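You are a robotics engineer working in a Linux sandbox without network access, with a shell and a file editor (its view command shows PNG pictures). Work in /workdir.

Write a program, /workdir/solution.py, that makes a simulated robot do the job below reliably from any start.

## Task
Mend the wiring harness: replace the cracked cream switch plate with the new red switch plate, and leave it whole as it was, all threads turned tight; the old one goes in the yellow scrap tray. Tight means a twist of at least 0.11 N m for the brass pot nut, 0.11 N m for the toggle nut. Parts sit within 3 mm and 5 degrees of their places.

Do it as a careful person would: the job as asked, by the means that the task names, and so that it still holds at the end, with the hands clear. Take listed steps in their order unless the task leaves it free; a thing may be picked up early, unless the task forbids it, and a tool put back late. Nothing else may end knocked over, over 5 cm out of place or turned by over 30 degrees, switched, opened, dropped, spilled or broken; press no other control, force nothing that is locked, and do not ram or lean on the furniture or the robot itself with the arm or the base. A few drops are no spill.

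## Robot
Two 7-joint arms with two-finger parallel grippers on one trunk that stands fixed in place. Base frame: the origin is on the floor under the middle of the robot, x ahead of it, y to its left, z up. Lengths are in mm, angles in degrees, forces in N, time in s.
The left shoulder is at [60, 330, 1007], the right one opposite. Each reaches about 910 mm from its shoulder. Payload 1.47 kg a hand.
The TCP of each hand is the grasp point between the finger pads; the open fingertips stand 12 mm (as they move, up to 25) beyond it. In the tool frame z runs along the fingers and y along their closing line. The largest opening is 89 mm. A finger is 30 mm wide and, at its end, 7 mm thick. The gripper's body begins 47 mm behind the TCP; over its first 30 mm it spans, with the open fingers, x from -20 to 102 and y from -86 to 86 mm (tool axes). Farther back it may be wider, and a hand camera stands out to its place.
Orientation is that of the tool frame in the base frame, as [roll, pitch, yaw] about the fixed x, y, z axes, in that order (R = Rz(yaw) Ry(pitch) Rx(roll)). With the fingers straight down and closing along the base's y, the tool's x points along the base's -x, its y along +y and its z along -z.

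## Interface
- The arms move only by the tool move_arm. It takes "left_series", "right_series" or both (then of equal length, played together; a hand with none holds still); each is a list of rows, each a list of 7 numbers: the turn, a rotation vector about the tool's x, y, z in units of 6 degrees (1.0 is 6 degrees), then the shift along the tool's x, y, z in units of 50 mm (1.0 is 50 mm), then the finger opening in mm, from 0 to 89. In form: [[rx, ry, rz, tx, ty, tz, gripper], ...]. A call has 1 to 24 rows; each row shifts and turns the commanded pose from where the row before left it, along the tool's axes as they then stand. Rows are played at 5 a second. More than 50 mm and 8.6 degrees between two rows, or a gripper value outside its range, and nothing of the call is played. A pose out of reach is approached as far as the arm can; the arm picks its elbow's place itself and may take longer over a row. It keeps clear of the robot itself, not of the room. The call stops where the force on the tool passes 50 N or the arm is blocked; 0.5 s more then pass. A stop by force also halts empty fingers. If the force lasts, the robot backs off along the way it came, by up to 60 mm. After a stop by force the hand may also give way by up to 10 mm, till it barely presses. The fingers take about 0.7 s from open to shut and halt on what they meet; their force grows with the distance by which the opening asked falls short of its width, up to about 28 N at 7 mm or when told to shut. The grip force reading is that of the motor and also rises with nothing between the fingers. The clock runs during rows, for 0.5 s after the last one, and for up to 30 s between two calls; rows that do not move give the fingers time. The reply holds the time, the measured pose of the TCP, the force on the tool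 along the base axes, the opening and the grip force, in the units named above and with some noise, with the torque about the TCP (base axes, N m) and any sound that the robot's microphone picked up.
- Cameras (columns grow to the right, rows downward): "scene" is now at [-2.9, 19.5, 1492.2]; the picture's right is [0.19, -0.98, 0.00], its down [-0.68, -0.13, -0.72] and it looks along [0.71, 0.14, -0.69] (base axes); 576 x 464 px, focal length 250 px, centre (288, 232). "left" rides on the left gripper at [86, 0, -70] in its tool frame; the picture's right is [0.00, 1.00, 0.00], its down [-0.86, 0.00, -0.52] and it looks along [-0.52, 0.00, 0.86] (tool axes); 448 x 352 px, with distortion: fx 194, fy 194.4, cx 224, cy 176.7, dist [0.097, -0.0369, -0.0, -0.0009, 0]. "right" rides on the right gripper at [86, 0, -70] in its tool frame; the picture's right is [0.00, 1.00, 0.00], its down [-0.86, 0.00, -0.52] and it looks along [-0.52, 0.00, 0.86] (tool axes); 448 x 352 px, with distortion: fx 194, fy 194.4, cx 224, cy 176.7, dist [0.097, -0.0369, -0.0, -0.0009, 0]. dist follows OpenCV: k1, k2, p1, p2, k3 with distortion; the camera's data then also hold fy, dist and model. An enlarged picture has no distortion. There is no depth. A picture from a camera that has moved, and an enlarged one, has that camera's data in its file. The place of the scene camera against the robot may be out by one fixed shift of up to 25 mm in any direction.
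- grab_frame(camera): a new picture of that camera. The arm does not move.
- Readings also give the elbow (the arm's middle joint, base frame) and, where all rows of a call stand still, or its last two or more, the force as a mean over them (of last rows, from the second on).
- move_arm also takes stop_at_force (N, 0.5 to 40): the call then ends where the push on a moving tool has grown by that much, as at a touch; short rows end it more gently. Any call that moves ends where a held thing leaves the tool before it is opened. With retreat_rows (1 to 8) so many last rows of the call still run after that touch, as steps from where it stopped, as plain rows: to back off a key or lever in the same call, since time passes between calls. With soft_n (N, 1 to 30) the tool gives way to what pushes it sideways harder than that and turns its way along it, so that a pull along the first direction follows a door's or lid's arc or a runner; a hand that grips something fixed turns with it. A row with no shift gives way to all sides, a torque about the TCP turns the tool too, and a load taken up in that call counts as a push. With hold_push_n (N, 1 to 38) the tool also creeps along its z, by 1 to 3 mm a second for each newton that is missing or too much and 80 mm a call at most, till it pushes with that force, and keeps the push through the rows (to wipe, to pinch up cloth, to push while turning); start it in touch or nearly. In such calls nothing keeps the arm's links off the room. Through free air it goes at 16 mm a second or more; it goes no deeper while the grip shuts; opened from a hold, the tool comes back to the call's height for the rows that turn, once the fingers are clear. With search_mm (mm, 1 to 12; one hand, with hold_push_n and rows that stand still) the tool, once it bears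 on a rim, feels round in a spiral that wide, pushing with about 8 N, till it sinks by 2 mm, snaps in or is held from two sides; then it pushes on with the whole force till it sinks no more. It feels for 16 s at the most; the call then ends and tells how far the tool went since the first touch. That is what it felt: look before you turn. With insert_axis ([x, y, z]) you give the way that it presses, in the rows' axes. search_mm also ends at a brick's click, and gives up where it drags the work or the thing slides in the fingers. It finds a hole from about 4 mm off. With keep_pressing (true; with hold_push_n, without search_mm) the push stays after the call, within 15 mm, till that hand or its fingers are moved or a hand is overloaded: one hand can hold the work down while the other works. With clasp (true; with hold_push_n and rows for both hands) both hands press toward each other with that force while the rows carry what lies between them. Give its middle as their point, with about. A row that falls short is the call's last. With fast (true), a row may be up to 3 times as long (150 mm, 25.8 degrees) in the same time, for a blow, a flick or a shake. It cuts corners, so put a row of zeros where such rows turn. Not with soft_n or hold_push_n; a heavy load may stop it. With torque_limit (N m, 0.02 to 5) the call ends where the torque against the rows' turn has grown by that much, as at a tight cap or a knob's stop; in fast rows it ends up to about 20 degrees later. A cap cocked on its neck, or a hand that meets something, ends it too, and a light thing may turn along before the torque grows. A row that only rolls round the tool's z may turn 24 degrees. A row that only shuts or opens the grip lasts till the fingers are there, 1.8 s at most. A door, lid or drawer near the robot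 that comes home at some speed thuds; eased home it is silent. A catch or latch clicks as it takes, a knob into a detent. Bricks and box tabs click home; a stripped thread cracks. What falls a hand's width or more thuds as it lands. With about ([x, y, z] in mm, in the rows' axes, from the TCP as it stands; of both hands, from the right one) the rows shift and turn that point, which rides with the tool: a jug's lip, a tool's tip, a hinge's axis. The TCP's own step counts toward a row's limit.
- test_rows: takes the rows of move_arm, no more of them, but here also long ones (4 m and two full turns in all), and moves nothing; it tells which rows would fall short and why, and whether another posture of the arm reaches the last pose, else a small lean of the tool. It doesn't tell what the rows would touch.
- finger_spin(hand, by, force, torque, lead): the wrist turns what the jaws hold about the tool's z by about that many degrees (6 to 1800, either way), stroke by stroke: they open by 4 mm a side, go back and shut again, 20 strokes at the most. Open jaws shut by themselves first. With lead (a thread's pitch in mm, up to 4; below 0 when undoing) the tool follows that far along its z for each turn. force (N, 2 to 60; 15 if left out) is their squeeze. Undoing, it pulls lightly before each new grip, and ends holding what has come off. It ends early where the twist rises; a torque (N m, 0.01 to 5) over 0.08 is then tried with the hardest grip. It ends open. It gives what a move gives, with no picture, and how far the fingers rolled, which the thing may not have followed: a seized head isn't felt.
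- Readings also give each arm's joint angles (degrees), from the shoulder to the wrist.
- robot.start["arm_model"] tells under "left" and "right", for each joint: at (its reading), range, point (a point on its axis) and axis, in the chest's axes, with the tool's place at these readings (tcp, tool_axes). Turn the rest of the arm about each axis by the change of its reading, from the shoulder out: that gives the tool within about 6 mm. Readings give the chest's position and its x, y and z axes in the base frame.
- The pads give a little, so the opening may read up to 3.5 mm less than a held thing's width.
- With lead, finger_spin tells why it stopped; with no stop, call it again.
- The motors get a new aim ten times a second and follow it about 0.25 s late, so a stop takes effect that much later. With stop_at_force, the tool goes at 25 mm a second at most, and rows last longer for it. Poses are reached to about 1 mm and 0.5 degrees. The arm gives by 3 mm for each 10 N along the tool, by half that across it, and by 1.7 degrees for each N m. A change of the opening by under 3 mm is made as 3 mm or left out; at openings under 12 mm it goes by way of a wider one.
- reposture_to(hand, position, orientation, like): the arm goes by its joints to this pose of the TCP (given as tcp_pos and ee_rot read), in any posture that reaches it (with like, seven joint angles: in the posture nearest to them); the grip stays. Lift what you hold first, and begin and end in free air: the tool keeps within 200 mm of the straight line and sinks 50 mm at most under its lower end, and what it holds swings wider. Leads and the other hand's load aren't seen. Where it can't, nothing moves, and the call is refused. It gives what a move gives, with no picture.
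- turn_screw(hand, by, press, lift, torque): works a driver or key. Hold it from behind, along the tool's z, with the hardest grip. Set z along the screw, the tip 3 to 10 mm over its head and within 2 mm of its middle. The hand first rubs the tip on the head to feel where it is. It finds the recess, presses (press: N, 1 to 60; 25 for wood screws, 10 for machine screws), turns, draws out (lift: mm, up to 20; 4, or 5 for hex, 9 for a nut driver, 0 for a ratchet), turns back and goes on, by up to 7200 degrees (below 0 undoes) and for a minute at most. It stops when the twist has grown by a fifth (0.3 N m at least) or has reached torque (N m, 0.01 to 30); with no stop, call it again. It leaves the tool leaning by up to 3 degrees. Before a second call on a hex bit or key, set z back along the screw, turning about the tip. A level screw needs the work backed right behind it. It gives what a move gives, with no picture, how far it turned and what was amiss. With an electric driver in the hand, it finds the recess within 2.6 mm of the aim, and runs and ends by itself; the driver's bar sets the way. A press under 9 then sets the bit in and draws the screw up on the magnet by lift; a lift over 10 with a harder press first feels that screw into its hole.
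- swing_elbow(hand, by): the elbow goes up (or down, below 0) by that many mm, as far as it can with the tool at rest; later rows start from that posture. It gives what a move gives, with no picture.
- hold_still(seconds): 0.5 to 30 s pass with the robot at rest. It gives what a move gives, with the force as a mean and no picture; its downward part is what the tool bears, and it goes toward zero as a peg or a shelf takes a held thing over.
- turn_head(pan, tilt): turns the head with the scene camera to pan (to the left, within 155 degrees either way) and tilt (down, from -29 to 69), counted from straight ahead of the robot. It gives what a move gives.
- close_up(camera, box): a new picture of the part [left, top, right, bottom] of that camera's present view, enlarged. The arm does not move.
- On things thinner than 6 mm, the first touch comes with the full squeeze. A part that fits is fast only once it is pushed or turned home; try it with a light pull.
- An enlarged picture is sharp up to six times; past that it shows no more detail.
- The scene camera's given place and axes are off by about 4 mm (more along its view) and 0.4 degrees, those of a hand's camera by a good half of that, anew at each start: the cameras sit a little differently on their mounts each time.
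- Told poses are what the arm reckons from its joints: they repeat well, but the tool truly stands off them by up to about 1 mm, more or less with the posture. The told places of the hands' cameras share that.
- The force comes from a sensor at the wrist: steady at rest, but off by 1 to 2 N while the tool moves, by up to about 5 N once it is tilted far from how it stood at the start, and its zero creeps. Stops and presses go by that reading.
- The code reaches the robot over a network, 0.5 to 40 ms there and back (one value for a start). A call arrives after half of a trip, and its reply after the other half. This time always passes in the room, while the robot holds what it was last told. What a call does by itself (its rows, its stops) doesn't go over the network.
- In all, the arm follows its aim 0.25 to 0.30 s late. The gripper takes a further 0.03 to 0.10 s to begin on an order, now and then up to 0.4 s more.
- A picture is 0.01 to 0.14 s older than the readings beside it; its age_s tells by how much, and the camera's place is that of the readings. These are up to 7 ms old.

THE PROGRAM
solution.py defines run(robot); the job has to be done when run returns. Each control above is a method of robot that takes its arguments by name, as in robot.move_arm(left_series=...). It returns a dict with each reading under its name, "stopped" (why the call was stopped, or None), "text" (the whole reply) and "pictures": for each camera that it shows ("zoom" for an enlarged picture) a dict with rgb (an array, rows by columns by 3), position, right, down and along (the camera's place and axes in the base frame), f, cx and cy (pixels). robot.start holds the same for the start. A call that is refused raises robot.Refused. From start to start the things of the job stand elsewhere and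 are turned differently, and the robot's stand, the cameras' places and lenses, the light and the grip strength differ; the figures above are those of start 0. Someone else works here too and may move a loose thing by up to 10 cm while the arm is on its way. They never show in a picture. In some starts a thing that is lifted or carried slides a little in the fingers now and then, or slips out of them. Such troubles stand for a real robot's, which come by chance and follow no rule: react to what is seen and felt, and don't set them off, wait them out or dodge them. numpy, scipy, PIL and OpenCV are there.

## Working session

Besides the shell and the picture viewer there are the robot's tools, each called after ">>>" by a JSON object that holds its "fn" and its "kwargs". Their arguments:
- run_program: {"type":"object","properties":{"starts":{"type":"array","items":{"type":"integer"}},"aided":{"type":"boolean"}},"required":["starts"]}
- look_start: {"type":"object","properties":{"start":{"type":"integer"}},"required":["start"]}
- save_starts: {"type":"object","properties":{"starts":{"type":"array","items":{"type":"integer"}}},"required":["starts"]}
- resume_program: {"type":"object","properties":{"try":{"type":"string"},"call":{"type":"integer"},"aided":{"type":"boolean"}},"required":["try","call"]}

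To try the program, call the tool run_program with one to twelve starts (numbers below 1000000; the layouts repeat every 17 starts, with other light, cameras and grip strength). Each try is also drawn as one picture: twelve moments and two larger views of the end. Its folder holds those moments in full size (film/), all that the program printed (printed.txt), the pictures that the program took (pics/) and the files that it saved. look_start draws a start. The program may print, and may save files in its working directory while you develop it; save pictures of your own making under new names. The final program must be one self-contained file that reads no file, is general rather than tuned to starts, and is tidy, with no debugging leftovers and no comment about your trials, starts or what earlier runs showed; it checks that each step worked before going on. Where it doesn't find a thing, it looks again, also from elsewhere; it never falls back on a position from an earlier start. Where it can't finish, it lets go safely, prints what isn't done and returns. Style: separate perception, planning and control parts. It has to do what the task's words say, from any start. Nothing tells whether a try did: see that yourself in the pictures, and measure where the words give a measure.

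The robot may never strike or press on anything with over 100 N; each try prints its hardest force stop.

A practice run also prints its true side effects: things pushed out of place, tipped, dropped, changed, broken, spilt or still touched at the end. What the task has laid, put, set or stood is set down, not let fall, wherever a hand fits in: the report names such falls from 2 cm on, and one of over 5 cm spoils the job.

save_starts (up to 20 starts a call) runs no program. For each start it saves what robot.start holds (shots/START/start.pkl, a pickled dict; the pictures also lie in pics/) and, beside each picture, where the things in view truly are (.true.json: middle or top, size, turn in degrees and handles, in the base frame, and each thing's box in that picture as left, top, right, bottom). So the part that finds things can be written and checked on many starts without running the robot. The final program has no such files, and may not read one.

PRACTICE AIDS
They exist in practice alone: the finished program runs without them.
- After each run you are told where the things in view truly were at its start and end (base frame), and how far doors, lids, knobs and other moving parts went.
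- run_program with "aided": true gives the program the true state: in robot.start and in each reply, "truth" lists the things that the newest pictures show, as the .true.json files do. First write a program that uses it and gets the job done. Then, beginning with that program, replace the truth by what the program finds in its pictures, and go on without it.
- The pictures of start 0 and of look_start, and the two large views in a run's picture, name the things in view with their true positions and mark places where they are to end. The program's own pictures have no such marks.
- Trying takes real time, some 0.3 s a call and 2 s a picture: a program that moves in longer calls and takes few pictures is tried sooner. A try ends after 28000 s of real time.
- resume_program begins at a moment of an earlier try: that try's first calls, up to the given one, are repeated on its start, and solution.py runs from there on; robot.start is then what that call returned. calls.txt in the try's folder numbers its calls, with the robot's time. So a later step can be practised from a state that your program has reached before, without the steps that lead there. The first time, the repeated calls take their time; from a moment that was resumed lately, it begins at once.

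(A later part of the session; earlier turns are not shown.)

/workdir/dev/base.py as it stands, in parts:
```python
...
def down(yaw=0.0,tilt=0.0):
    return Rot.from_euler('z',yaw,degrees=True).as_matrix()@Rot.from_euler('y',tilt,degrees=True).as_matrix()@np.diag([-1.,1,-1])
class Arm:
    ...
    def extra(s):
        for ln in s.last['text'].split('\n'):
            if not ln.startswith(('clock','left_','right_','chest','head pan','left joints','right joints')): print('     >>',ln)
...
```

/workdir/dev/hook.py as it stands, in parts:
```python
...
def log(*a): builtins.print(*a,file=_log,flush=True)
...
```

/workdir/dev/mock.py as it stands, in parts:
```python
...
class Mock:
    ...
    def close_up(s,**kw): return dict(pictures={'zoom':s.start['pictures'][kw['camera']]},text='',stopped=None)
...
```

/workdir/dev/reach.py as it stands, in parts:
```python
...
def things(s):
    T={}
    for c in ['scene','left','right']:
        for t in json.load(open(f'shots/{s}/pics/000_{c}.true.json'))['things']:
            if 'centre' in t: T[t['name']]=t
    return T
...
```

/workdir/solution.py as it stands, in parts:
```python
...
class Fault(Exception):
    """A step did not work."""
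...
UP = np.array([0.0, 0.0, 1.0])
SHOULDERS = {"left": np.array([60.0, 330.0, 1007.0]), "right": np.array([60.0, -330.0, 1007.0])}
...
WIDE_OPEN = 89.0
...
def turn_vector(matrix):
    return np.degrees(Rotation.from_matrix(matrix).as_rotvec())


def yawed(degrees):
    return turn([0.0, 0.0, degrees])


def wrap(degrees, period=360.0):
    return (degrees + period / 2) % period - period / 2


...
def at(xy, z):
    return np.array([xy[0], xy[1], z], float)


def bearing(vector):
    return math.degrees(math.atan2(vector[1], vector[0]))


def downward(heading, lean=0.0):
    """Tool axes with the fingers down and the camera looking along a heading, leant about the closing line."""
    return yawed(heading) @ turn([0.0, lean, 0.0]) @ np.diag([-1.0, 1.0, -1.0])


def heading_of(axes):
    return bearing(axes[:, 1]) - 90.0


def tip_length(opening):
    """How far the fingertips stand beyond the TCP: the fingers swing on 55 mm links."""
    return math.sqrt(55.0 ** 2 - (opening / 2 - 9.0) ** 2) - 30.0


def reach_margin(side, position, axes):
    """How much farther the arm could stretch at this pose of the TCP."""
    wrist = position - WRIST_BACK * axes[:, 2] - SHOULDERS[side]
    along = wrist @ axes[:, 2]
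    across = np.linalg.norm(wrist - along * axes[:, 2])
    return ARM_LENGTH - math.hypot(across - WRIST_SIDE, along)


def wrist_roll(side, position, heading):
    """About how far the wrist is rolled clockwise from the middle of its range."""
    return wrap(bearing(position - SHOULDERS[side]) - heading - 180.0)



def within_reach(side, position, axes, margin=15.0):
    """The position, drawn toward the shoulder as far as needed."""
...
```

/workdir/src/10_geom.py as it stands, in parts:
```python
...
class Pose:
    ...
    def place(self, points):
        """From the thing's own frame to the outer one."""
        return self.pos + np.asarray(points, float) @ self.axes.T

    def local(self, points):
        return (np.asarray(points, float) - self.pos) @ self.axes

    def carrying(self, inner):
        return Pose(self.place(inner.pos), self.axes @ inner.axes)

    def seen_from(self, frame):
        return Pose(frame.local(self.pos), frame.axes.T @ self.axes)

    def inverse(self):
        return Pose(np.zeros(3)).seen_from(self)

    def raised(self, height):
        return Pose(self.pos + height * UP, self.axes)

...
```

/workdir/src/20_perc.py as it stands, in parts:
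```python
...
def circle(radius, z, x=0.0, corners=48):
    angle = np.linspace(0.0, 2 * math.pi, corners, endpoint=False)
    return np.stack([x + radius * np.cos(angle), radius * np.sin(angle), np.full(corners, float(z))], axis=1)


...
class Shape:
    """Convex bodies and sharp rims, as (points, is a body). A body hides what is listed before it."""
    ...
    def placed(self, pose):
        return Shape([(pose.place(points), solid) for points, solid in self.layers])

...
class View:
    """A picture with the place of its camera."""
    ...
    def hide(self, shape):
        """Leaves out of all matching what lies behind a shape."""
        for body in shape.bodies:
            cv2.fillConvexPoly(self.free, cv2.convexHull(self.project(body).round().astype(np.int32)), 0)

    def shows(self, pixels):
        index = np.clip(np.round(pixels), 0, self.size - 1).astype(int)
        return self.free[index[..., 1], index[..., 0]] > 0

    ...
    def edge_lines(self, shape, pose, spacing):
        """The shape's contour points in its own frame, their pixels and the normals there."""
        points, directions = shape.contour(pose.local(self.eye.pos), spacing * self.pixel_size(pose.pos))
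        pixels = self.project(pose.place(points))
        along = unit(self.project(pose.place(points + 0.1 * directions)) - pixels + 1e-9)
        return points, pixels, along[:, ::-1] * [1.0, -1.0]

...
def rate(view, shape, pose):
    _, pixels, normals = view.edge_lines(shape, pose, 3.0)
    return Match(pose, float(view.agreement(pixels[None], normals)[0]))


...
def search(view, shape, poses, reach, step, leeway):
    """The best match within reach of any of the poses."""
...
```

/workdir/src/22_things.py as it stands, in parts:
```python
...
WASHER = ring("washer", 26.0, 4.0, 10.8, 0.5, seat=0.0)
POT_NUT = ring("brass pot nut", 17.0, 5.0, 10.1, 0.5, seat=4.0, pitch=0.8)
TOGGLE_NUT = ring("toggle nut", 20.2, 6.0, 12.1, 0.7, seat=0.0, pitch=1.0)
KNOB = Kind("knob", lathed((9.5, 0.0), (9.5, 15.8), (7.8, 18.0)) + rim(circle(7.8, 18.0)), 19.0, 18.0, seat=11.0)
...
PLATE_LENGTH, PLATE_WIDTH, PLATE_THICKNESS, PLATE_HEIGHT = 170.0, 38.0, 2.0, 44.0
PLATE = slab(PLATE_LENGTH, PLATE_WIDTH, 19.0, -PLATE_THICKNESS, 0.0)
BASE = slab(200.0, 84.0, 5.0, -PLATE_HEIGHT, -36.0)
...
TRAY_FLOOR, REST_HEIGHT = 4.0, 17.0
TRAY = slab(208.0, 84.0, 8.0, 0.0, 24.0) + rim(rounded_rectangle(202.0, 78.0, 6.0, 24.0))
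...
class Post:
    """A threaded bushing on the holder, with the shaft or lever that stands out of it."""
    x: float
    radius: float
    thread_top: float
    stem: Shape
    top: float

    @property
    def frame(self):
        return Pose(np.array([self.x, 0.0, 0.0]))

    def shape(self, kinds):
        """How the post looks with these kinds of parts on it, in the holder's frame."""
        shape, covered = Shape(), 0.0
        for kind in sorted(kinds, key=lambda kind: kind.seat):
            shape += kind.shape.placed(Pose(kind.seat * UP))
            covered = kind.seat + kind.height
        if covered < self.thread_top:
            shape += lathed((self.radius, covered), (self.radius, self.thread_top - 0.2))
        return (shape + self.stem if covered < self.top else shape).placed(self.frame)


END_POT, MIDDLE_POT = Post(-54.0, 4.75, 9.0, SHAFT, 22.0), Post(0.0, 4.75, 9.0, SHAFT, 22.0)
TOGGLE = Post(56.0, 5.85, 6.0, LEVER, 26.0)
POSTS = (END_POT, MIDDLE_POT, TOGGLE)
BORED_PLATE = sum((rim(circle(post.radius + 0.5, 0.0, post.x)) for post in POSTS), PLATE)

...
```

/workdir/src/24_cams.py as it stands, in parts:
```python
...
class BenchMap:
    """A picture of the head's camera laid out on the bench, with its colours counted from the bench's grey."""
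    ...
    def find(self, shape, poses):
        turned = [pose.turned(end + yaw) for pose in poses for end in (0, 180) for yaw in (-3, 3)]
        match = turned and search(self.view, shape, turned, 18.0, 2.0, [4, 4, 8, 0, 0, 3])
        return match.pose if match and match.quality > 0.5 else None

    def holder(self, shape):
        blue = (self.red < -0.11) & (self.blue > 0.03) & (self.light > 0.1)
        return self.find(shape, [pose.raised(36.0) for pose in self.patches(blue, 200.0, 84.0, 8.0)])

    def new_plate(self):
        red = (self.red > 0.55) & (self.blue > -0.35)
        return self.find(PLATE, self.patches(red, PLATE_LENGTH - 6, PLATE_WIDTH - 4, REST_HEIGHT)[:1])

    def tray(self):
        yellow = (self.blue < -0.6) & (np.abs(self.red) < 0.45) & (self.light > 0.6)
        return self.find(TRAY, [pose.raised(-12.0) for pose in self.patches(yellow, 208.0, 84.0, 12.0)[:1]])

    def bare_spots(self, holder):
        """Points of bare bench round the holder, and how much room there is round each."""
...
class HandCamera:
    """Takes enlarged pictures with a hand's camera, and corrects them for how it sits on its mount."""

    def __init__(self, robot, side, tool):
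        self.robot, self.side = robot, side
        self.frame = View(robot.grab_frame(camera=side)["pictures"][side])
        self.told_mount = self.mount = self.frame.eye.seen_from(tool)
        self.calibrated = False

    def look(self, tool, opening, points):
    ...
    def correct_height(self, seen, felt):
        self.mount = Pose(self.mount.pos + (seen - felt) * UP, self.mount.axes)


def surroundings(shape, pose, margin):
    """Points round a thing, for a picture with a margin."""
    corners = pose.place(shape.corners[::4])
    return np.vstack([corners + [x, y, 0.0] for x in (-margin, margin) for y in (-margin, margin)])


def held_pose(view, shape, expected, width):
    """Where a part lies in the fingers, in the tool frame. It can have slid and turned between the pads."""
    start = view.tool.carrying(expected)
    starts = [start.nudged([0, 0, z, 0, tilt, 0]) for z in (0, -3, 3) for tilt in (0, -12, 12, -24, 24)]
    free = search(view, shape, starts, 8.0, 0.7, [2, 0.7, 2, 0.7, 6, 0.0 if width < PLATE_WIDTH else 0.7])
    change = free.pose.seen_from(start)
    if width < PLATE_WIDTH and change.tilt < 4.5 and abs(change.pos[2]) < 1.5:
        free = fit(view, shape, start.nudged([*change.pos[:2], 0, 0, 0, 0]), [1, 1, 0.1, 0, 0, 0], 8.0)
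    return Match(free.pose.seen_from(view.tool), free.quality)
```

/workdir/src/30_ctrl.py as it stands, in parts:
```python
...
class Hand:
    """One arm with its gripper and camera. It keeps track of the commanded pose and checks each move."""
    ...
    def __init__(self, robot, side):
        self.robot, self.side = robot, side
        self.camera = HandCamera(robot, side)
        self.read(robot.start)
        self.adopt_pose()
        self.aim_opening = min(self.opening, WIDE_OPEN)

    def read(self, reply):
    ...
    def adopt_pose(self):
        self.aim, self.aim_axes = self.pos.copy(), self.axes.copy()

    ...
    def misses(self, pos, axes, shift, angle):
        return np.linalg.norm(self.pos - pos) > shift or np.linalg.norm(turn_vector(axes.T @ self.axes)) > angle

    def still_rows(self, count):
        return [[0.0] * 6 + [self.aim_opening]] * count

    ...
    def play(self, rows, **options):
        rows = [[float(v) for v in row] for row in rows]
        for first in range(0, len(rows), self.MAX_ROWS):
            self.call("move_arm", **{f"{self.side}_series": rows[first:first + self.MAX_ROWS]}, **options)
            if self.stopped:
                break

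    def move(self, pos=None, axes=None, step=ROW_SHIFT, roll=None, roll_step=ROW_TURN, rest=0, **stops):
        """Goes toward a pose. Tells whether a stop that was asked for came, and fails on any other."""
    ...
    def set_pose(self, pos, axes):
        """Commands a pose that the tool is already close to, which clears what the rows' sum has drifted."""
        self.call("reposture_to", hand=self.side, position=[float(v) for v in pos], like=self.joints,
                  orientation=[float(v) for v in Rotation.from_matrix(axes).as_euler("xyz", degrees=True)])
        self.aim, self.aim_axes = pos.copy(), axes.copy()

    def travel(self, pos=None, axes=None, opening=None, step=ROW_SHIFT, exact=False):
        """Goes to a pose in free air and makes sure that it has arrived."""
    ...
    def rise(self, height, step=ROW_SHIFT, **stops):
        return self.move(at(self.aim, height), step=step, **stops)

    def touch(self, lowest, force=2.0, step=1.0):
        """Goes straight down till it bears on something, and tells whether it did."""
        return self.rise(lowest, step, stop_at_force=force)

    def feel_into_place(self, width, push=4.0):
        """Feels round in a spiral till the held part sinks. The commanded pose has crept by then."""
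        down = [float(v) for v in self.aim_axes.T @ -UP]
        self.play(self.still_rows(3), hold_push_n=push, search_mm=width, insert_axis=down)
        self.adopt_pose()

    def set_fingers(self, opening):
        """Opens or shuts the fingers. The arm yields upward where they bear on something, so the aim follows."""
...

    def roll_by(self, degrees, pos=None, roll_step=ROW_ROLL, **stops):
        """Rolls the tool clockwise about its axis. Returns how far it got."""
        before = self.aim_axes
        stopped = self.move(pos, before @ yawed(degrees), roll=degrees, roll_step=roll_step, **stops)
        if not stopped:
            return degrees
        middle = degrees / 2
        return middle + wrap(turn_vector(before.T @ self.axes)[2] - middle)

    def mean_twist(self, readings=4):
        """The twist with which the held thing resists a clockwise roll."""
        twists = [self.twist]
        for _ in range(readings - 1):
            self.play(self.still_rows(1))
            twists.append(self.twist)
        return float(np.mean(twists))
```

View /tmp/m.png

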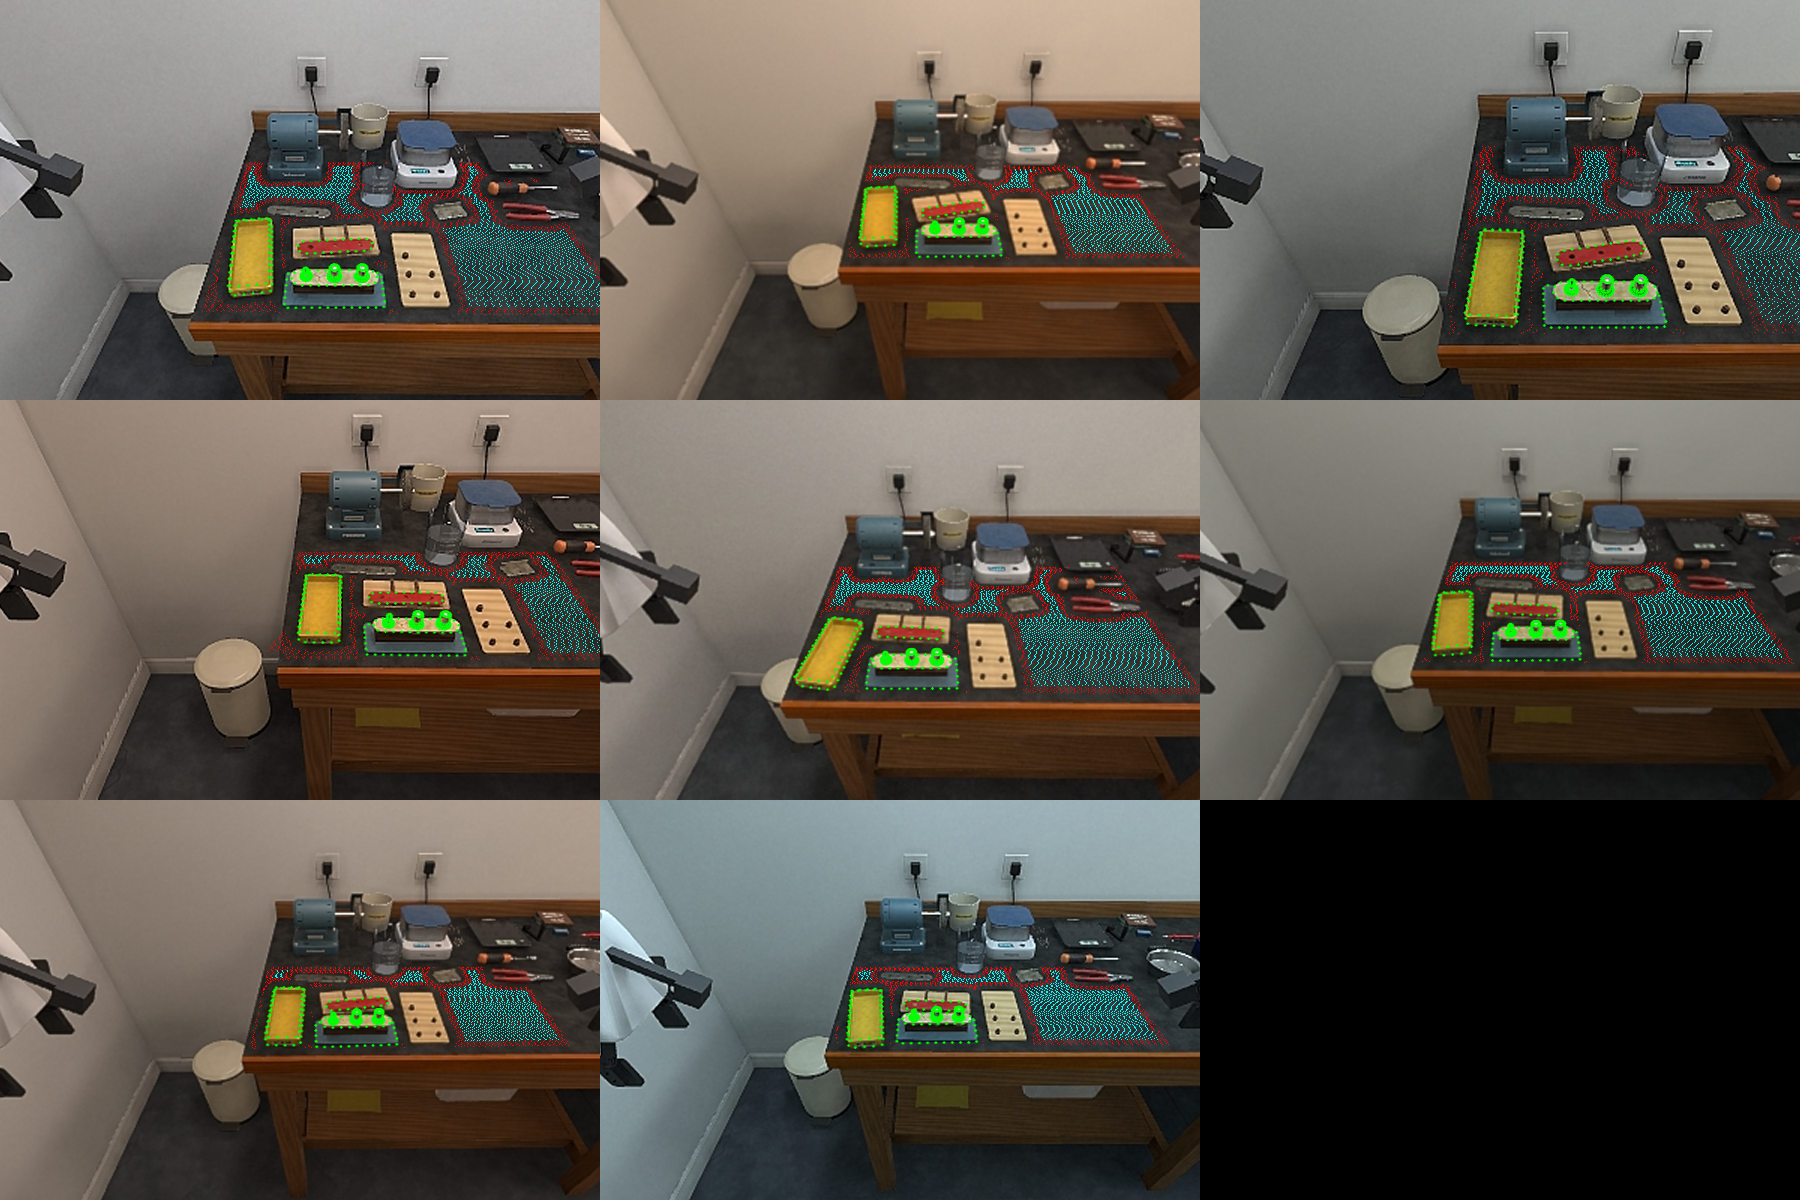

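```bash
cd /workdir && python3 - <<'EOF'
s=open('src/24_cams.py').read()
s=s.replace("turned = [pose.turned(end + yaw) for pose in poses for end in (0, 180) for yaw in (-3, 3)]","turned = [pose.turned(yaw) for pose in poses for yaw in (-3, 3)]")
s=s.replace('''def held_pose(''','''def find_oblong(view, outline, details, poses, reach, leeway):
    """Finds a thing by its outline, and tells by its details which way round it lies."""
    match = search(view, outline, poses, reach, 1.0 if reach < 15 else 2.0, leeway)
    end = max((0, 180), key=lambda end: fit(view, details, match.pose.turned(end), [0.3, 0.3, 0.3, 0, 0, 0.1]).quality)
    pose = fit(view, outline + details, match.pose.turned(end), leeway, 3.0).pose
    return rate(view, outline, pose)


def held_pose(''')
open('src/24_cams.py','w').write(s)
s=open('src/22_things.py').read()
s=s.replace("BORED_PLATE = sum((rim(circle(post.radius + 0.5, 0.0, post.x)) for post in POSTS), PLATE)","HOLES = sum((rim(circle(post.radius + 0.5, 0.0, post.x)) for post in POSTS), Shape())")
open('src/22_things.py','w').write(s)
s=open('src/30_ctrl.py').read()
s=s.replace('''        self.camera = HandCamera(robot, side)
        self.read(robot.start)
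        self.adopt_pose()
''','''        self.read(robot.start)
        self.adopt_pose()
        self.camera = HandCamera(robot, side, self.pose)
''')
s=s.replace('''    @property
    def tip(self):''','''    @property
    def pose(self):
        return Pose(self.pos, self.axes)

    @property
    def tip(self):''')
a=s.index("    def touch(self");b=s.index("    def feel_into_place")
s=s[:a]+'''    def descend(self, lowest, slow=7.0, force=2.0):
        """Goes straight down, the last stretch slowly, and tells whether it came to bear on something."""
        if self.aim[2] > lowest + slow + 2 and self.rise(lowest + slow, step=3.0, stop_at_force=force + 1):
            return True
        return self.rise(lowest, step=1.0, stop_at_force=force)

    def lift(self, height, force):
        """Goes straight up, slowly at first, and fails if something holds it back."""
        for z, step in ((min(self.aim[2] + 12, height), 2.0), (height, 5.0)):
            if self.rise(z, step, stop_at_force=force):
                raise Fault("it is caught")

'''+s[b:]
s=s.replace('''        self.play(self.still_rows(3), hold_push_n=push, search_mm=width, insert_axis=down)
        self.adopt_pose()
''','''        self.play(self.still_rows(3), hold_push_n=push, search_mm=width, insert_axis=down)
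        self.set_pose(self.pos + 0.5 * UP, self.aim_axes)
''').replace("Feels round in a spiral till the held part sinks. The commanded pose has crept by then.","Feels round in a spiral till the held part sinks, then takes the push off it.")
s=s.replace('''    def roll_by(self''','''    def grip(self, width):
        """Shuts the fingers and makes sure that they hold something of this width."""
        if not width - 3.5 < self.set_fingers(0.0) < width + 1.5:
            raise Fault(f"the fingers closed to {self.opening:.1f} mm where {width:.0f} mm were expected")

    def roll_by(self''')
s+='''

class NutDriver:
    """Turns a nut with the fingertips, stroke by stroke. Way 1 is clockwise, way -1 undoes."""

    STROKE = 225.0              # whole flats of the nut, so that each new grip lies on flats again
    THREAD = 6.05 * 360.0       # from loose to tight
    AIM_TWIST, ENOUGH_TWIST = 0.15, 0.13

    def __init__(self, hand, kind, seat, way):
        """Brings the fingertips down round the nut till they touch its seat."""
        self.hand, self.kind, self.way = hand, kind, way
        self.axes = downward(bearing(seat - SHOULDERS[hand.side]) - 180.0 + way * self.STROKE / 2)
        hand.travel(at(seat, hand.aim[2]), self.axes, opening=kind.width + 8)
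        hand.travel(opening=kind.width + 4.5, exact=True)
        level = seat[2] + tip_length(hand.opening)
        if not hand.descend(level - 2.5) or hand.pos[2] > level + 2.0:
            raise Fault(f"the fingers do not get down round the {kind.name}")
        self.middle = at(seat, hand.pos[2] + 1.15)
        hand.move(self.middle + 0.25 * way * UP, rest=1)

    def stroke(self, **stops):
        self.hand.grip(self.kind.width)
        return self.hand.roll_by(self.way * self.STROKE, self.middle - 0.25 * self.way * UP, **stops)

    def wind_back(self, rolled):
        """Lets go and rolls back by whole flats."""
        hand, start = self.hand, self.middle + 0.25 * self.way * UP
        hand.set_fingers(self.kind.width + 8)
        hand.roll_by(-45.0 * round(rolled / 45.0), start)
        axes = self.axes @ yawed(wrap(turn_vector(self.axes.T @ hand.aim_axes)[2], 45.0))
        if hand.misses(start, axes, 1.0, 0.7):
            hand.travel(start, axes, exact=True)
        self.axes = axes

    def on_thread(self):
        """Tries the held nut with a light pull."""
        height = self.hand.aim[2]
        held = self.hand.rise(height + 3.0, step=0.75, stop_at_force=3.0)
        self.hand.rise(height)
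        return held

    def undo(self):
        """Ends with the loose nut in the fingers."""
        for count in range(1, 22):
            rolled = self.stroke()
            if count * self.STROKE > self.THREAD and not self.on_thread():
                return
            self.wind_back(rolled)
        raise Fault(f"the {self.kind.name} does not come off")

    def start(self):
        for _ in range(3):
            rolled = self.stroke()
            started = self.on_thread()
            self.wind_back(rolled)
            if started:
                return
        raise Fault(f"the {self.kind.name} does not take the thread")

    def run_down(self):
        """Turns a started nut till it is tight, and returns the twist that it took."""
        turned = self.STROKE
        for _ in range(16):
            rolled = self.stroke(torque_limit=self.AIM_TWIST)
            turned += rolled
            self.wind_back(rolled)
            if rolled < self.STROKE or turned > self.THREAD:
                twist = self.tighten()
                if twist >= self.ENOUGH_TWIST:
                    return twist
        raise Fault(f"the {self.kind.name} does not get tight")

    def tighten(self):
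        """Rolls on through one flat in small steps, and returns the greatest twist."""
        hand, rolled, greatest = self.hand, 0.0, 0.0
        zero = hand.mean_twist(6)
        hand.grip(self.kind.width)
        while rolled < 55.0 and greatest < self.AIM_TWIST:
            rolled += hand.roll_by(4.0, self.middle)
            if hand.mean_twist(2) - zero > 0.1:
                hand.play(hand.still_rows(1))
                greatest = max(greatest, hand.mean_twist(6) - zero)
        self.wind_back(rolled)
        return greatest
'''
open('src/30_ctrl.py','w').write(s)
EOF
cat > src/40_plan.py <<'EOF'


# ======================================================================================================
# Planning: where things are, and which arm takes them how
# ======================================================================================================

HOVER = 63.0        # of the TCP over the fitted plate: the fingertips then pass over the knobs
HEADING = {"right": -90.0, "left": 90.0}


@dataclass(eq=False)
class Part:
    """A small part of the harness."""
    kind: Kind
    post: Post
    fitted: bool = True
    pose: Pose = None       # where it was last seen while it is off its post

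    @property
    def name(self):
        return self.kind.name

    @property
    def shape(self):
        return self.kind.shape

    @property
    def width(self):
        return self.kind.width


@dataclass(eq=False)
class Plate:
    name: str
    fitted: bool
    pose: Pose = None
    shape = PLATE + HOLES
    width = PLATE_WIDTH


class Layout:
    """What is known of the things on the bench."""

    def __init__(self):
        pots = (END_POT, MIDDLE_POT)
        self.knobs = [Part(KNOB, post) for post in pots]
        self.nuts = [Part(POT_NUT, post) for post in pots] + [Part(TOGGLE_NUT, TOGGLE)]
        self.washers = [Part(WASHER, post) for post in pots]
        self.parts = self.knobs + self.nuts + self.washers
        self.old_plate, self.new_plate = Plate("old plate", True), Plate("new plate", False)
        self.holder = self.tray = None
        self.spots = self.room = None

    @property
    def bench(self):
        return self.holder.pos[2] - PLATE_HEIGHT

    @property
    def hover(self):
        return self.holder.pos[2] + HOVER

    @property
    def holder_outline(self):
        return BASE + PLATE if self.old_plate.fitted or self.new_plate.fitted else BASE

    def kinds_on(self, post):
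        return [part.kind for part in self.parts if part.post is post and part.fitted]

    def posts_shape(self):
        return sum((post.shape(self.kinds_on(post)) for post in POSTS), Shape())

    def mark_of(self, post):
        """What shows where a post's axis is, however far its nut is turned down."""
        kinds = self.kinds_on(post)
        if KNOB not in kinds and any(kind.pitch for kind in kinds):
            return post.stem.placed(post.frame)
        return post.shape(kinds)

    def seat(self, part):
        return self.holder.place([part.post.x, 0.0, part.kind.seat])

    def along_holder(self, side):
        """The tool's axes for work on the holder: the camera looks along it, toward the arm's own side."""
        return downward(HEADING[side] + wrap(self.holder.yaw - HEADING[side], 180.0))

    def side_for(self, *positions):
        """The right arm where it reaches all the positions, else the one that comes nearer to that."""
        margin = lambda side: min(reach_margin(side, at(p, self.hover), downward(0.0)) for p in positions)
        return "right" if margin("right") > 6.0 else max(SHOULDERS, key=margin)

    def rule_out(self, position, radius):
        self.room = np.minimum(self.room, np.linalg.norm((self.spots - position)[:, :2], axis=1) - radius)

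    def free_spot(self, side, part):
        """A roomy spot of bare bench within reach, near the holder and clear of the other loose parts."""
        distance = lambda position: np.linalg.norm((self.spots - position)[:, :2], axis=1)
        merit = 20 * np.minimum(self.room, 35) + 4 * np.minimum(self.room, 80)
        merit -= distance(self.holder.pos) + 0.3 * distance(SHOULDERS[side])
        toward_tray = self.tray.pos - self.holder.pos
        usable = (self.room > part.width / 2 + 8) & ((self.spots - self.tray.pos) @ toward_tray < 0)
        for other in self.parts:
            if other is not part and not other.fitted:
                usable &= distance(other.pose.pos) > 50.0
        for spot in self.spots[usable][np.argsort(-merit[usable])]:
            if reach_margin(side, at(spot, self.hover), downward(0.0)) > 15.0:
                return at(spot, self.bench)
        raise Fault(f"there is no room for the {part.name}")


def plate_grip(end, lean, depth=6.0):
    """A plate's pose in the tool frame when the pads take the middles of its long edges."""
    axes, tip = downward(end, lean), -(depth + PLATE_THICKNESS / 2) * UP
    if lean:
        slope = math.tan(math.radians(lean))
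        ahead = (min(depth / slope, 30.0 * math.cos(math.radians(lean))) - depth * slope) / 2
        tip = tip + ahead * yawed(end)[:, 0] + 15.0 * axes[:, 0]
    return Pose(tip - tip_length(PLATE_WIDTH) * axes[:, 2], axes).inverse()


def ease_of(side, tool, hover):
    """How easily an arm takes a tool pose and the one above it: below zero it cannot."""
    margin = min(reach_margin(side, at(tool.pos, z), tool.axes) for z in (tool.pos[2], hover + 12.0))
    return min(margin - 6.0, 150.0 - abs(wrist_roll(side, tool.pos, heading_of(tool.axes))))


def choose_plate_grip(source, targets, hover, side_in_use):
    """The arm and the grip that reach a plate and one of its targets, with as little lean as will do."""
    options = []
    for side, end, lean in itertools.product(SHOULDERS, (0.0, 180.0), (0.0, 15.0, 30.0, 45.0)):
        grip = plate_grip(end, lean)
        ease = lambda pose: ease_of(side, pose.carrying(grip.inverse()), hover)
        worst = min(ease(source), max(map(ease, targets)))
        options.append((10 * min(worst, 8.0) - lean + 20.0 * (side == side_in_use), side, grip))
    return max(options, key=lambda option: option[0])[1:]
EOF
cat > src/42_job.py <<'EOF'


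# ======================================================================================================
# Planning: the steps of the job
# ======================================================================================================

class Worker:
    """Moves the hand in use about the bench, looks at things with it, and keeps the layout up to date."""

    def __init__(self, robot):
        self.robot, self.layout = robot, Layout()
        self.hands = {side: Hand(robot, side) for side in SHOULDERS}
        self.hand = None
        self.load = self.grip = None        # the thing in the fingers, and its pose in the tool frame
        self.height_known = False
        self.scene_error = np.zeros(3)

    # --- moving ---

    def stand_by(self, hand):
        """Takes a hand out of the other's way and out of the head's view."""
        if hand.aim[2] < 1090.0:
            self.clear_height(hand)
            hand.travel(within_reach(hand.side, at(hand.aim, 1100.0), hand.aim_axes))
        hand.travel([280.0, SHOULDERS[hand.side][1] * 1.03, 1200.0], downward(HEADING[hand.side]))

    def use(self, side):
        if self.hand is not self.hands[side]:
            if self.hand:
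                self.stand_by(self.hand)
            self.hand = self.hands[side]
        if not self.hand.camera.calibrated:
            self.calibrate()

    def clear_height(self, hand):
        if hand.aim[2] < self.layout.hover - 1.0:
            hand.rise(min(hand.aim[2] + 30.0, self.layout.hover), step=10.0)
            hand.travel(within_reach(hand.side, at(hand.aim, self.layout.hover), hand.aim_axes, 3.0))

    def go(self, position, axes, opening=None, exact=False):
        """Goes up to a safe height, across, and carefully down to a pose."""
        hand = self.hand
        if np.linalg.norm((position - hand.aim)[:2]) > 25.0 or np.linalg.norm(turn_vector(axes.T @ hand.aim_axes)) > 15:
            self.clear_height(hand)
            above = at(position, max(position[2], self.layout.hover))
            hand.travel(within_reach(hand.side, above, axes, 3.0), axes, opening)
        if position[2] < min(hand.aim[2], self.layout.hover) - 3.0:
            if opening is not None and abs(opening - hand.aim_opening) > 1.0:
                hand.set_fingers(opening)
            if hand.move(position, axes, step=5.0, stop_at_force=5.0):
                raise Fault("something is in the way")
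        if exact or opening is not None and abs(opening - hand.aim_opening) > 1.0 or hand.misses(position, axes, 1.5, 1):
            hand.travel(position, axes, opening, exact=exact)

    def go_near(self, position, axes, opening=None):
        self.go(within_reach(self.hand.side, position, axes, 5.0), axes, opening)

    def tool_for(self, pose):
        """The tool's pose that brings the load to a pose."""
        return pose.carrying(self.grip.inverse())

    def let_go(self, extra=9.0):
        """Opens the fingers where the load is."""
        load, self.load = self.load, None
        load.pose = self.hand.pose.carrying(self.grip)
        self.hand.set_fingers(load.width + extra)

    # --- looking ---

    def look(self, points, at_load=False):
        """A picture from the hand in use. On request it also measures how the load lies in the fingers."""
        hand, load = self.hand, self.load
        if at_load:
            points = np.vstack([points, surroundings(load.shape, hand.pose.carrying(self.grip), 4.0)])
        view = hand.camera.look(hand.pose, hand.opening, points)
        if at_load:
            match = held_pose(view, load.shape, self.grip, load.width)
            if match.quality < 0.5:
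                raise Fault(f"the {load.name} is not seen in the fingers")
            self.grip = match.pose
        if load:
            view.hide(load.shape.placed(view.tool.carrying(self.grip)))
        return view

    def survey(self):
        """Maps the bench with the head's camera, from other angles too if a thing is not found."""
        layout = self.layout
        for hand in self.hands.values():
            self.stand_by(hand)
        for pan, tilt, box in ((0, 45, [144, 90, 504, 380]), (8, 40, [130, 100, 530, 422]), (-8, 50, [40, 20, 540, 423])):
            self.robot.turn_head(pan=pan, tilt=tilt)
            bench = BenchMap(View(self.robot.close_up(camera="scene", box=box)["pictures"]["zoom"]))
            found = {"holder": bench.holder(layout.holder_outline), "tray": bench.tray(), "new plate": bench.new_plate()}
            if all(found.values()):
                break
        return bench, {name: Pose(pose.pos - self.scene_error, pose.axes) for name, pose in found.items() if pose}

    def find_again(self, name, height):
        """Where the head's camera sees a thing that is no longer where it was."""
        found = self.survey()[1]
        if name not in found:
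            raise Fault(f"the {name} is not to be seen")
        return Pose(at(found[name].pos, self.layout.bench + height), found[name].axes)

    def get_bearings(self):
        """Finds everything roughly with the head, then the holder exactly with a hand."""
        layout = self.layout
        bench, found = self.survey()
        if len(found) < 3:
            raise Fault("the holder, the tray and the new plate are not all to be seen")
        layout.holder = found["holder"]
        self.use(layout.side_for(layout.holder.pos))
        self.scene_error = found["holder"].pos - layout.holder.pos
        layout.tray = Pose(at(found["tray"].pos - self.scene_error, layout.bench), found["tray"].axes)
        layout.new_plate.pose = Pose(found["new plate"].pos - self.scene_error, found["new plate"].axes)
        spots, layout.room = bench.bare_spots(found["holder"])
        layout.spots = spots - self.scene_error

    def view_holder(self, axes, reach):
        layout = self.layout
        self.go_near(layout.holder.pos + 86.0 * UP, axes, None if self.load else WIDE_OPEN)
        view = self.look(surroundings(BASE + PLATE, layout.holder, reach))
        poses = [layout.holder.turned(yaw) for yaw in ((0,) if reach < 15 else (0, -4, 4))]
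        leeway = [3, 3, 0 if self.hand.camera.calibrated else 6, 0, 0, 2]
        return view, find_oblong(view, layout.holder_outline, layout.posts_shape(), poses, reach, leeway)

    def find_holder(self):
        layout = self.layout
        for reach, afresh in ((12.0, False), (48.0, False), (48.0, True)):
            if afresh:
                layout.holder = self.find_again("holder", PLATE_HEIGHT)
            view, match = self.view_holder(layout.along_holder(self.hand.side), reach)
            if match.quality > 0.7:
                layout.holder = match.pose
                return view
        raise Fault("the holder is not to be seen")

    def calibrate(self):
        """Measures how the camera sits on the hand: sideways by a half turn over the holder, in height by a touch."""
        layout, hand = self.layout, self.hand
        height = layout.holder.pos[2]
        self.find_holder()
        sightings = [self.view_holder(layout.along_holder(hand.side) @ yawed(roll), 14.0) for roll in (180.0, 0.0)]
        if min(match.quality for _, match in sightings) < 0.7:
            raise Fault("the holder is not seen well")
        layout.holder = hand.camera.calibrate([(view, match.pose) for view, match in sightings],
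                                              layout.holder_outline + layout.posts_shape())
        if not self.height_known:
            top = layout.seat(layout.knobs[1]) + KNOB.height * UP
            self.go(top + (tip_length(0.0) + 14.0) * UP, hand.aim_axes, 0.0)
            if not hand.descend(hand.aim[2] - 26.0, slow=26.0):
                raise Fault("the knob is not where it was seen")
            height = hand.tip[2] - KNOB.seat - KNOB.height
            hand.rise(hand.aim[2] + 9.0)
            self.height_known = True
        hand.camera.correct_height(layout.holder.pos[2], height)
        layout.holder = Pose(at(layout.holder.pos, height), layout.holder.axes)

    def sight_post(self, post, opening=None):
        """Looks at a post from close by, with the load if there is one, and corrects the holder's place."""
        layout = self.layout
        for again in (False, True):
            if again:
                self.find_holder()
            axes, mark = layout.along_holder(self.hand.side), layout.mark_of(post)
            self.go_near(at(layout.holder.place(post.frame.pos) - 10.0 * axes[:, 0], layout.hover), axes, opening)
            view = self.look(surroundings(mark, layout.holder, 9.0), at_load=bool(self.load))
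            match = search(view, mark, [layout.holder], 4.0, 0.6, [1, 1, 0, 0, 0, 0])
            if match.quality > 0.55:
                layout.holder = match.pose
                return
        raise Fault("the post is not to be seen")

    def sight_part(self, part):
        """Looks from close above whether a loose part lies where it is thought to, and corrects its place."""
        layout = self.layout
        self.use(layout.side_for(part.pose.pos))
        near_holder = np.all(np.abs(layout.holder.local(part.pose.pos)[:2]) < [135.0, 70.0])
        height = layout.hover if near_holder else part.pose.pos[2] + 55.0
        self.go_near(at(part.pose.pos, height), downward(HEADING[self.hand.side]), part.width + 10.0)
        view = self.look(surroundings(part.shape, part.pose, 14.0))
        match = search(view, part.shape, [Pose(part.pose.pos)], 12.0, 1.0, [2, 2, 2, 0, 0, 0])
        if match.quality > 0.6:
            part.pose = match.pose
        return match.quality > 0.6

    def find_part(self, part):
        """Finds a loose part: where it was last seen, or else in wider and wider rings round there."""
        layout = self.layout
        if self.sight_part(part):
            return
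        last = part.pose.pos
        tiles = sorted(itertools.product((0, -150, 150), (0, -130, 130, -260, 260)), key=np.linalg.norm)
        for tile in tiles:
            middle = at(last[:2] + tile, layout.bench + 4.0)
            self.use(layout.side_for(middle))
            axes = downward(HEADING[self.hand.side])
            self.go_near(at(middle - 55.0 * axes[:, 0], layout.hover + 25.0), axes, WIDE_OPEN)
            view = self.look(surroundings(part.shape, Pose(middle), 85.0))
            for other in layout.parts:
                if other is not part:
                    view.hide(other.shape.placed(Pose(layout.seat(other)) if other.fitted else other.pose))
            match = search(view, part.shape, [Pose(middle + z * UP) for z in (0, 14, 42)], 90.0, 1.5, [2, 2, 5, 0, 0, 0])
            part.pose = match.pose
            if match.quality > 0.5 and self.sight_part(part):
                return
        part.pose = Pose(last)
        raise Fault(f"the {part.name} is not to be found")

    def find_plate(self, plate):
        """Finds a loose plate where it was last seen, or round there, or else with the head."""
        layout = self.layout
        for reach, spread, afresh in ((14.0, 4, False), (110.0, 40, False), (30.0, 8, True)):
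            if afresh and plate is layout.new_plate:
                plate.pose = self.find_again("new plate", REST_HEIGHT)
            side = self.hand.side
            axes = downward(HEADING[side] + wrap(plate.pose.yaw - HEADING[side], 180.0))
            self.go_near(at(plate.pose.pos, layout.hover + (10.0 if reach < 50 else 60.0)), axes, WIDE_OPEN)
            view = self.look(surroundings(PLATE, plate.pose, reach))
            level = Pose(plate.pose.pos, yawed(plate.pose.yaw))
            poses = [level.turned(yaw) for yaw in range(-spread, spread + 1, 4)]
            match = find_oblong(view, PLATE, HOLES, poses, reach, [3, 3, 5, 0.5, 1, 2])
            if match.quality > 0.65:
                plate.pose = match.pose
                return
        raise Fault(f"the {plate.name} is not to be found")

    def find_tray(self, axes):
        layout = self.layout
        for reach, afresh in ((20.0, False), (20.0, True)):
            if afresh:
                layout.tray = self.find_again("tray", 0.0)
            self.go_near(at(layout.tray.pos, layout.hover + 15.0), axes)
            view = self.look(surroundings(TRAY, layout.tray, reach), at_load=bool(self.load))
            match = search(view, TRAY, [layout.tray.turned(yaw) for yaw in (0, -3, 3)], reach, 2.0, [3, 3, 0, 0, 0, 2])
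            if match.quality > 0.55:
                layout.tray = match.pose
                return view
        raise Fault("the tray is not to be seen")


class Job(Worker):
    """The steps of the job. Each can be begun again from wherever a fault has left things."""

    TRIES = 5

    def steps(self):
        layout = self.layout
        steps = [("find the things", self.get_bearings, ())]
        steps += [(f"take off a {part.name}", self.take_off, (part,)) for part in layout.parts]
        steps += [("lay the old plate in the tray", self.scrap_old_plate, ())]
        steps += [("fit the new plate", self.fit_new_plate, ())]
        steps += [(f"put back a {part.name}", self.put_back, (part,))
                  for part in layout.washers + layout.nuts + layout.knobs]
        return steps

    def run(self):
        steps = self.steps()
        while steps and self.attempt(*steps[0]):
            steps.pop(0)
        self.attempt("withdraw", self.withdraw, ())
        print("Not done: " + "; ".join(name for name, _, _ in steps) if steps else "Done.")

    def attempt(self, name, step, arguments):
        for count in range(self.TRIES):
            try:
                if count:
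                    self.regroup()
                step(*arguments)
                return True
            except Fault as fault:
                print(f"{name}: {fault}")
                if isinstance(fault, Slipped) and self.load:
                    self.load.pose, self.load = self.hand.pose.carrying(self.grip), None
        return False

    def regroup(self):
        """After a fault: frees the fingers unless they carry something, and goes up."""
        hand = self.hand
        if hand:
            if not self.load:
                hand.set_fingers(hand.opening + 8.0)
            self.clear_height(hand)

    def withdraw(self):
        if self.hand:
            self.regroup()
            if self.load:
                self.set_aside()
            self.stand_by(self.hand)

    # --- small parts ---

    def take_hold(self, part, underside):
        """Notes that the fingers have a part, and lifts it clear."""
        tool = self.hand.pose
        part.fitted, self.load = False, part
        self.grip = Pose(at(tool.pos, underside), yawed(heading_of(tool.axes))).seen_from(tool)
        self.hand.lift(min(self.hand.aim[2] + 30.0, self.layout.hover), force=8.0)

    def pick(self, part, underside):
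        """Takes a part that lies flat, with the fingertips just over what it lies on."""
        hand = self.hand
        hand.travel(at(underside, hand.aim[2]), opening=part.width + 10.0, exact=True)
        level = underside[2] + tip_length(hand.opening)
        if hand.descend(level - 3.5):
            if hand.pos[2] > level + 2.5:
                raise Fault(f"the fingers do not get down round the {part.name}")
            underside = hand.tip
            hand.rise(hand.aim[2] + 0.9)
        hand.grip(part.width)
        self.take_hold(part, underside[2])

    def pick_loose(self, part):
        self.find_part(part)
        self.pick(part, part.pose.pos)

    def pull_knob(self, knob):
        hand, seat = self.hand, self.layout.seat(knob)
        hand.travel(at(seat, hand.aim[2]), exact=True)
        if hand.rise(seat[2] + 2.0 + tip_length(knob.width), step=4.0, stop_at_force=4.0):
            raise Fault("the fingers do not get down round the knob")
        hand.grip(knob.width)
        hand.rise(hand.aim[2] + 6.0, step=3.0)
        self.take_hold(knob, seat[2] + 6.0)

    def take_off(self, part):
        layout = self.layout
        if part.fitted:
            self.use(layout.side_for(layout.seat(part)))
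            self.sight_post(part.post, part.width + 10.0)
            if part.kind is KNOB:
                self.pull_knob(part)
            elif part.kind is WASHER:
                self.pick(part, layout.seat(part))
            else:
                NutDriver(self.hand, part.kind, layout.seat(part), -1).undo()
                self.take_hold(part, layout.holder.pos[2] + part.post.thread_top)
        elif self.load is not part:
            self.pick_loose(part)
        self.set_aside()
        if not self.sight_part(part):
            raise Fault(f"the {part.name} does not lie where it was put")

    def set_aside(self):
        """Sets the load down on a free spot of the bench."""
        layout, hand, load = self.layout, self.hand, self.load
        spot, axes = layout.free_spot(hand.side, load), downward(HEADING[hand.side])
        level = spot[2] + max(self.grip.pos[2], tip_length(load.width))
        self.go(at(spot, level + 25.0), axes)
        if not hand.descend(level - 4.0, slow=10.0) or hand.pos[2] > level + 7.0:
            layout.rule_out(spot, 15.0)
            raise Fault("the bench is not bare there")
        hand.rise(hand.aim[2] + 0.4)
        self.let_go()
        load.pose = Pose(at(load.pose.pos, layout.bench))
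        hand.rise(hand.aim[2] + 30.0, step=10.0)

    def lower_onto_post(self, target, entry, slack):
        """Lowers the load over its post to the target pose, feeling for the way where it stops on the entry's rim."""
        hand, tool = self.hand, self.tool_for(target)
        hand.travel(at(tool.pos, hand.aim[2]), tool.axes, exact=True)
        hand.descend(tool.pos[2] - 2.5, slow=entry + 5.0)
        if slack < hand.pos[2] - tool.pos[2] < entry + 3.0:
            hand.feel_into_place(3.0)
        if hand.pos[2] - tool.pos[2] > slack:
            raise Fault(f"the {self.load.name} does not go onto its post")

    def put_back(self, part):
        layout = self.layout
        if not part.fitted:
            if self.load is not part:
                self.pick_loose(part)
            self.sight_post(part.post)
            heading = yawed(heading_of(self.hand.aim_axes))
            if part.kind is KNOB:
                self.lower_onto_post(Pose(layout.seat(part), heading), part.post.top - KNOB.seat, 5.0)
            elif part.kind is WASHER:
                self.lower_onto_post(Pose(layout.seat(part), heading), part.post.thread_top, 4.5)
            else:
                self.lower_onto_post(Pose(layout.holder.place([part.post.x, 0.0, part.post.thread_top]), heading), 0.0, 3.0)
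            self.let_go()
            part.fitted = True
        else:
            self.use(layout.side_for(layout.seat(part)))
            self.sight_post(part.post, part.width + 10.0)
        if part.kind is KNOB:
            self.press_knob(part)
        elif part.kind.pitch:
            driver = NutDriver(self.hand, part.kind, layout.seat(part), 1)
            driver.start()
            print(f"{part.name}: tight with {driver.run_down():.2f} N m")
        self.clear_height(self.hand)

    def press_knob(self, knob):
        """Presses a knob home with the shut fingertips."""
        hand, top = self.hand, self.layout.seat(knob) + KNOB.height * UP
        self.clear_height(hand)
        self.go(at(top, self.layout.hover + 3.0), self.layout.along_holder(hand.side), exact=True)
        hand.set_fingers(0.0)
        level = top[2] + tip_length(0.0)
        if not hand.descend(level - 4.0, slow=14.0):
            knob.fitted = False
            raise Fault("the knob is not on its shaft")
        for force in (19.0, 24.0, 30.0):
            hand.rise(level - 12.0, step=0.7, stop_at_force=force)
            snapped = "snap" in hand.sounds
            hand.set_pose(at(top, level + 4.0), hand.aim_axes)
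            if snapped:
                return
        raise Fault("the knob does not snap home")

    # --- plates ---

    def pick_plate(self, plate, targets):
        """Takes a plate by its long edges, in a way that also reaches one of the target poses."""
        layout = self.layout
        if plate.fitted:
            self.find_holder()
            plate.pose = layout.holder
        else:
            self.find_plate(plate)
        side, grip = choose_plate_grip(plate.pose, targets, layout.hover, self.hand.side)
        self.use(side)
        hand, tool = self.hand, plate.pose.carrying(grip.inverse())
        self.go(tool.pos + 25.0 * UP, tool.axes, PLATE_WIDTH + 10.0)
        view = self.look(surroundings(PLATE, plate.pose, 6.0))
        match = search(view, PLATE + (layout.posts_shape() if plate.fitted else HOLES), [plate.pose], 6.0, 1.0,
                       [2, 2, 1, 0.2, 0.3, 1])
        if match.quality < 0.55:
            raise Fault(f"the {plate.name} is no longer where it was")
        plate.pose = match.pose
        tool = plate.pose.carrying(grip.inverse())
        hand.travel(at(tool.pos, hand.aim[2]), tool.axes, exact=True)
        if hand.descend(tool.pos[2], slow=9.0):
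            if hand.pos[2] > tool.pos[2] + 6.0:
                raise Fault(f"the fingers do not get down round the {plate.name}")
            hand.rise(hand.aim[2] + 0.9)
        hand.grip(PLATE_WIDTH)
        grip = plate.pose.seen_from(hand.pose)
        hand.lift(hand.aim[2] + 12.0, force=8.0)
        plate.fitted, self.load, self.grip = False, plate, grip
        hand.lift(layout.hover + 10.0, force=8.0)

    def scrap_old_plate(self):
        layout, plate = self.layout, self.layout.old_plate
        places = lambda: [layout.tray.raised(TRAY_FLOOR + PLATE_THICKNESS).turned(end) for end in (0, 180)]
        if self.load is not plate:
            self.pick_plate(plate, places())
        hand = self.hand
        best_tool = lambda: max(map(self.tool_for, places()), key=lambda tool: ease_of(hand.side, tool, layout.hover))
        self.find_tray(best_tool().axes)
        tool = best_tool()
        self.go(tool.pos + 40.0 * UP, tool.axes)
        if not hand.descend(tool.pos[2] - 3.0, slow=14.0) or hand.pos[2] > tool.pos[2] + 13.0:
            raise Fault("the old plate does not get down into the tray")
        hand.rise(hand.aim[2] + 0.4)
        self.let_go(8.0)
        plate.pose = Pose(at(plate.pose.pos, layout.bench + TRAY_FLOOR + PLATE_THICKNESS), plate.pose.axes)
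        self.clear_height(hand)
        self.find_plate(plate)
        ends = layout.tray.local(plate.pose.place(PLATE.corners))
        if np.any(np.abs(ends).max(axis=0) > [104.0, 42.0, 16.0]):
            raise Fault("the old plate does not lie in the tray")

    def fit_new_plate(self):
        layout, plate = self.layout, self.layout.new_plate
        if self.load is not plate:
            self.pick_plate(plate, [layout.holder])
        hand = self.hand
        for again in (False, True):
            if again:
                self.find_holder()
            tool = self.tool_for(layout.holder)
            aside = layout.holder.axes[:, 1] * np.sign(layout.holder.axes[:, 1] @ (SHOULDERS[hand.side] - tool.pos))
            self.go_near(at(tool.pos + 38.0 * aside, layout.hover + 10.0), tool.axes)
            view = self.look(surroundings(BASE + PLATE, layout.holder, 4.0), at_load=True)
            match = search(view, BASE + layout.posts_shape(), [layout.holder], 5.0, 1.0, [1, 1, 0.5, 0, 0, 0.5])
            if match.quality > 0.55:
                break
        else:
            raise Fault("the holder is not seen beside the new plate")
        layout.holder = Pose(at(match.pose.pos, layout.holder.pos[2]), match.pose.axes)
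        self.lower_onto_post(match.pose, MIDDLE_POT.thread_top + PLATE_THICKNESS, 3.0)
        self.let_go(8.0)
        self.clear_height(hand)
        self.find_plate(plate)
        seen = plate.pose.seen_from(layout.holder)
        if np.abs(seen.place(PLATE.corners) - PLATE.corners).max() > 3.0:
            raise Fault("the new plate does not lie flat on the holder")
        plate.fitted = True


def run(robot):
    Job(robot).run()
EOF
cat > dev/hook2.py <<'EOF'

# ---- dev instrumentation ----
def _wrap_vision():
    g=globals();depth=[0]
    def inst(name):
        f=g[name]
        def w(view,*a,**k):
            depth[0]+=1
            try: m=f(view,*a,**k)
            finally: depth[0]-=1
            if depth[0]==0:
                p=m.pose;tv=turn_vector(p.axes@yawed(-p.yaw)) if name!='held_pose' else turn_vector(downward(0)@p.axes)
                log('  SEE',sys._getframe(1).f_code.co_name,name,p.pos,'yaw %.1f'%p.yaw,tv,'q%.2f'%m.quality)
                sh=a[0]+a[1] if name=='find_oblong' else a[0]
                P=view.tool.carrying(p) if name=='held_pose' else p
                if not hasattr(view,'im'): view.im=np.ascontiguousarray(view.rgb[...,::-1].astype(np.uint8))
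                _,px,_=view.edge_lines(sh,P,5)
                for q,s in zip(px,view.shows(px)):
                    if np.abs(q).max()<2000: cv2.circle(view.im,(int(q[0]*16),int(q[1]*16)),8,(0,255,0) if s else (255,0,255),-1,cv2.LINE_AA,4)
                view.txt=getattr(view,'txt',0)+1
                cv2.putText(view.im,'%d %s q%.2f'%(SPY[0].n,sys._getframe(1).f_code.co_name,m.quality),(3,14*view.txt),0,0.45,(0,255,255),1)
                cv2.imwrite('v%04d.jpg'%SPY[0].n,view.im)
                pickle.dump(dict(eye=(view.eye.pos,view.eye.axes),tool=(view.tool.pos,view.tool.axes) if hasattr(view,'tool') else None,free=np.packbits(view.free)),open('e%04d.pkl'%SPY[0].n,'wb'))
            return m
        g[name]=w
    for n in ('search','find_oblong','held_pose'): inst(n)
import sys
SPY=[None]
_wrap_vision()
_print=print
def print(*a):
    log('PRINT',SPY[0].n,*a);_print(SPY[0].n,*a)
_attempt=Job.attempt
def attempt(self,name,step,args):
    log('STEP',SPY[0].n,name);return _attempt(self,name,step,args)
Job.attempt=attempt
_run=run
@guarded
def run(robot):
    SPY[0]=robot
    _run(robot);_print('clock',robot.last['clock'])
EOF
cat > dev/build.sh <<'EOF'
#!/bin/bash
# usage: dev/build.sh [extra...]   dev build with logging;  dev/build.sh final  = clean build
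cd /workdir
if [ "$1" = final ]; then cat src/*.py > solution.py; else cat src/*.py dev/hook.py dev/hook2.py "$@" > solution.py; fi
python3 -m py_compile solution.py
EOF
dev/build.sh && python3 -m pyflakes solution.py 2>&1 | head; wc -l solution.py
```

```text
python3.13: No module named pyflakes
1548 solution.py
```

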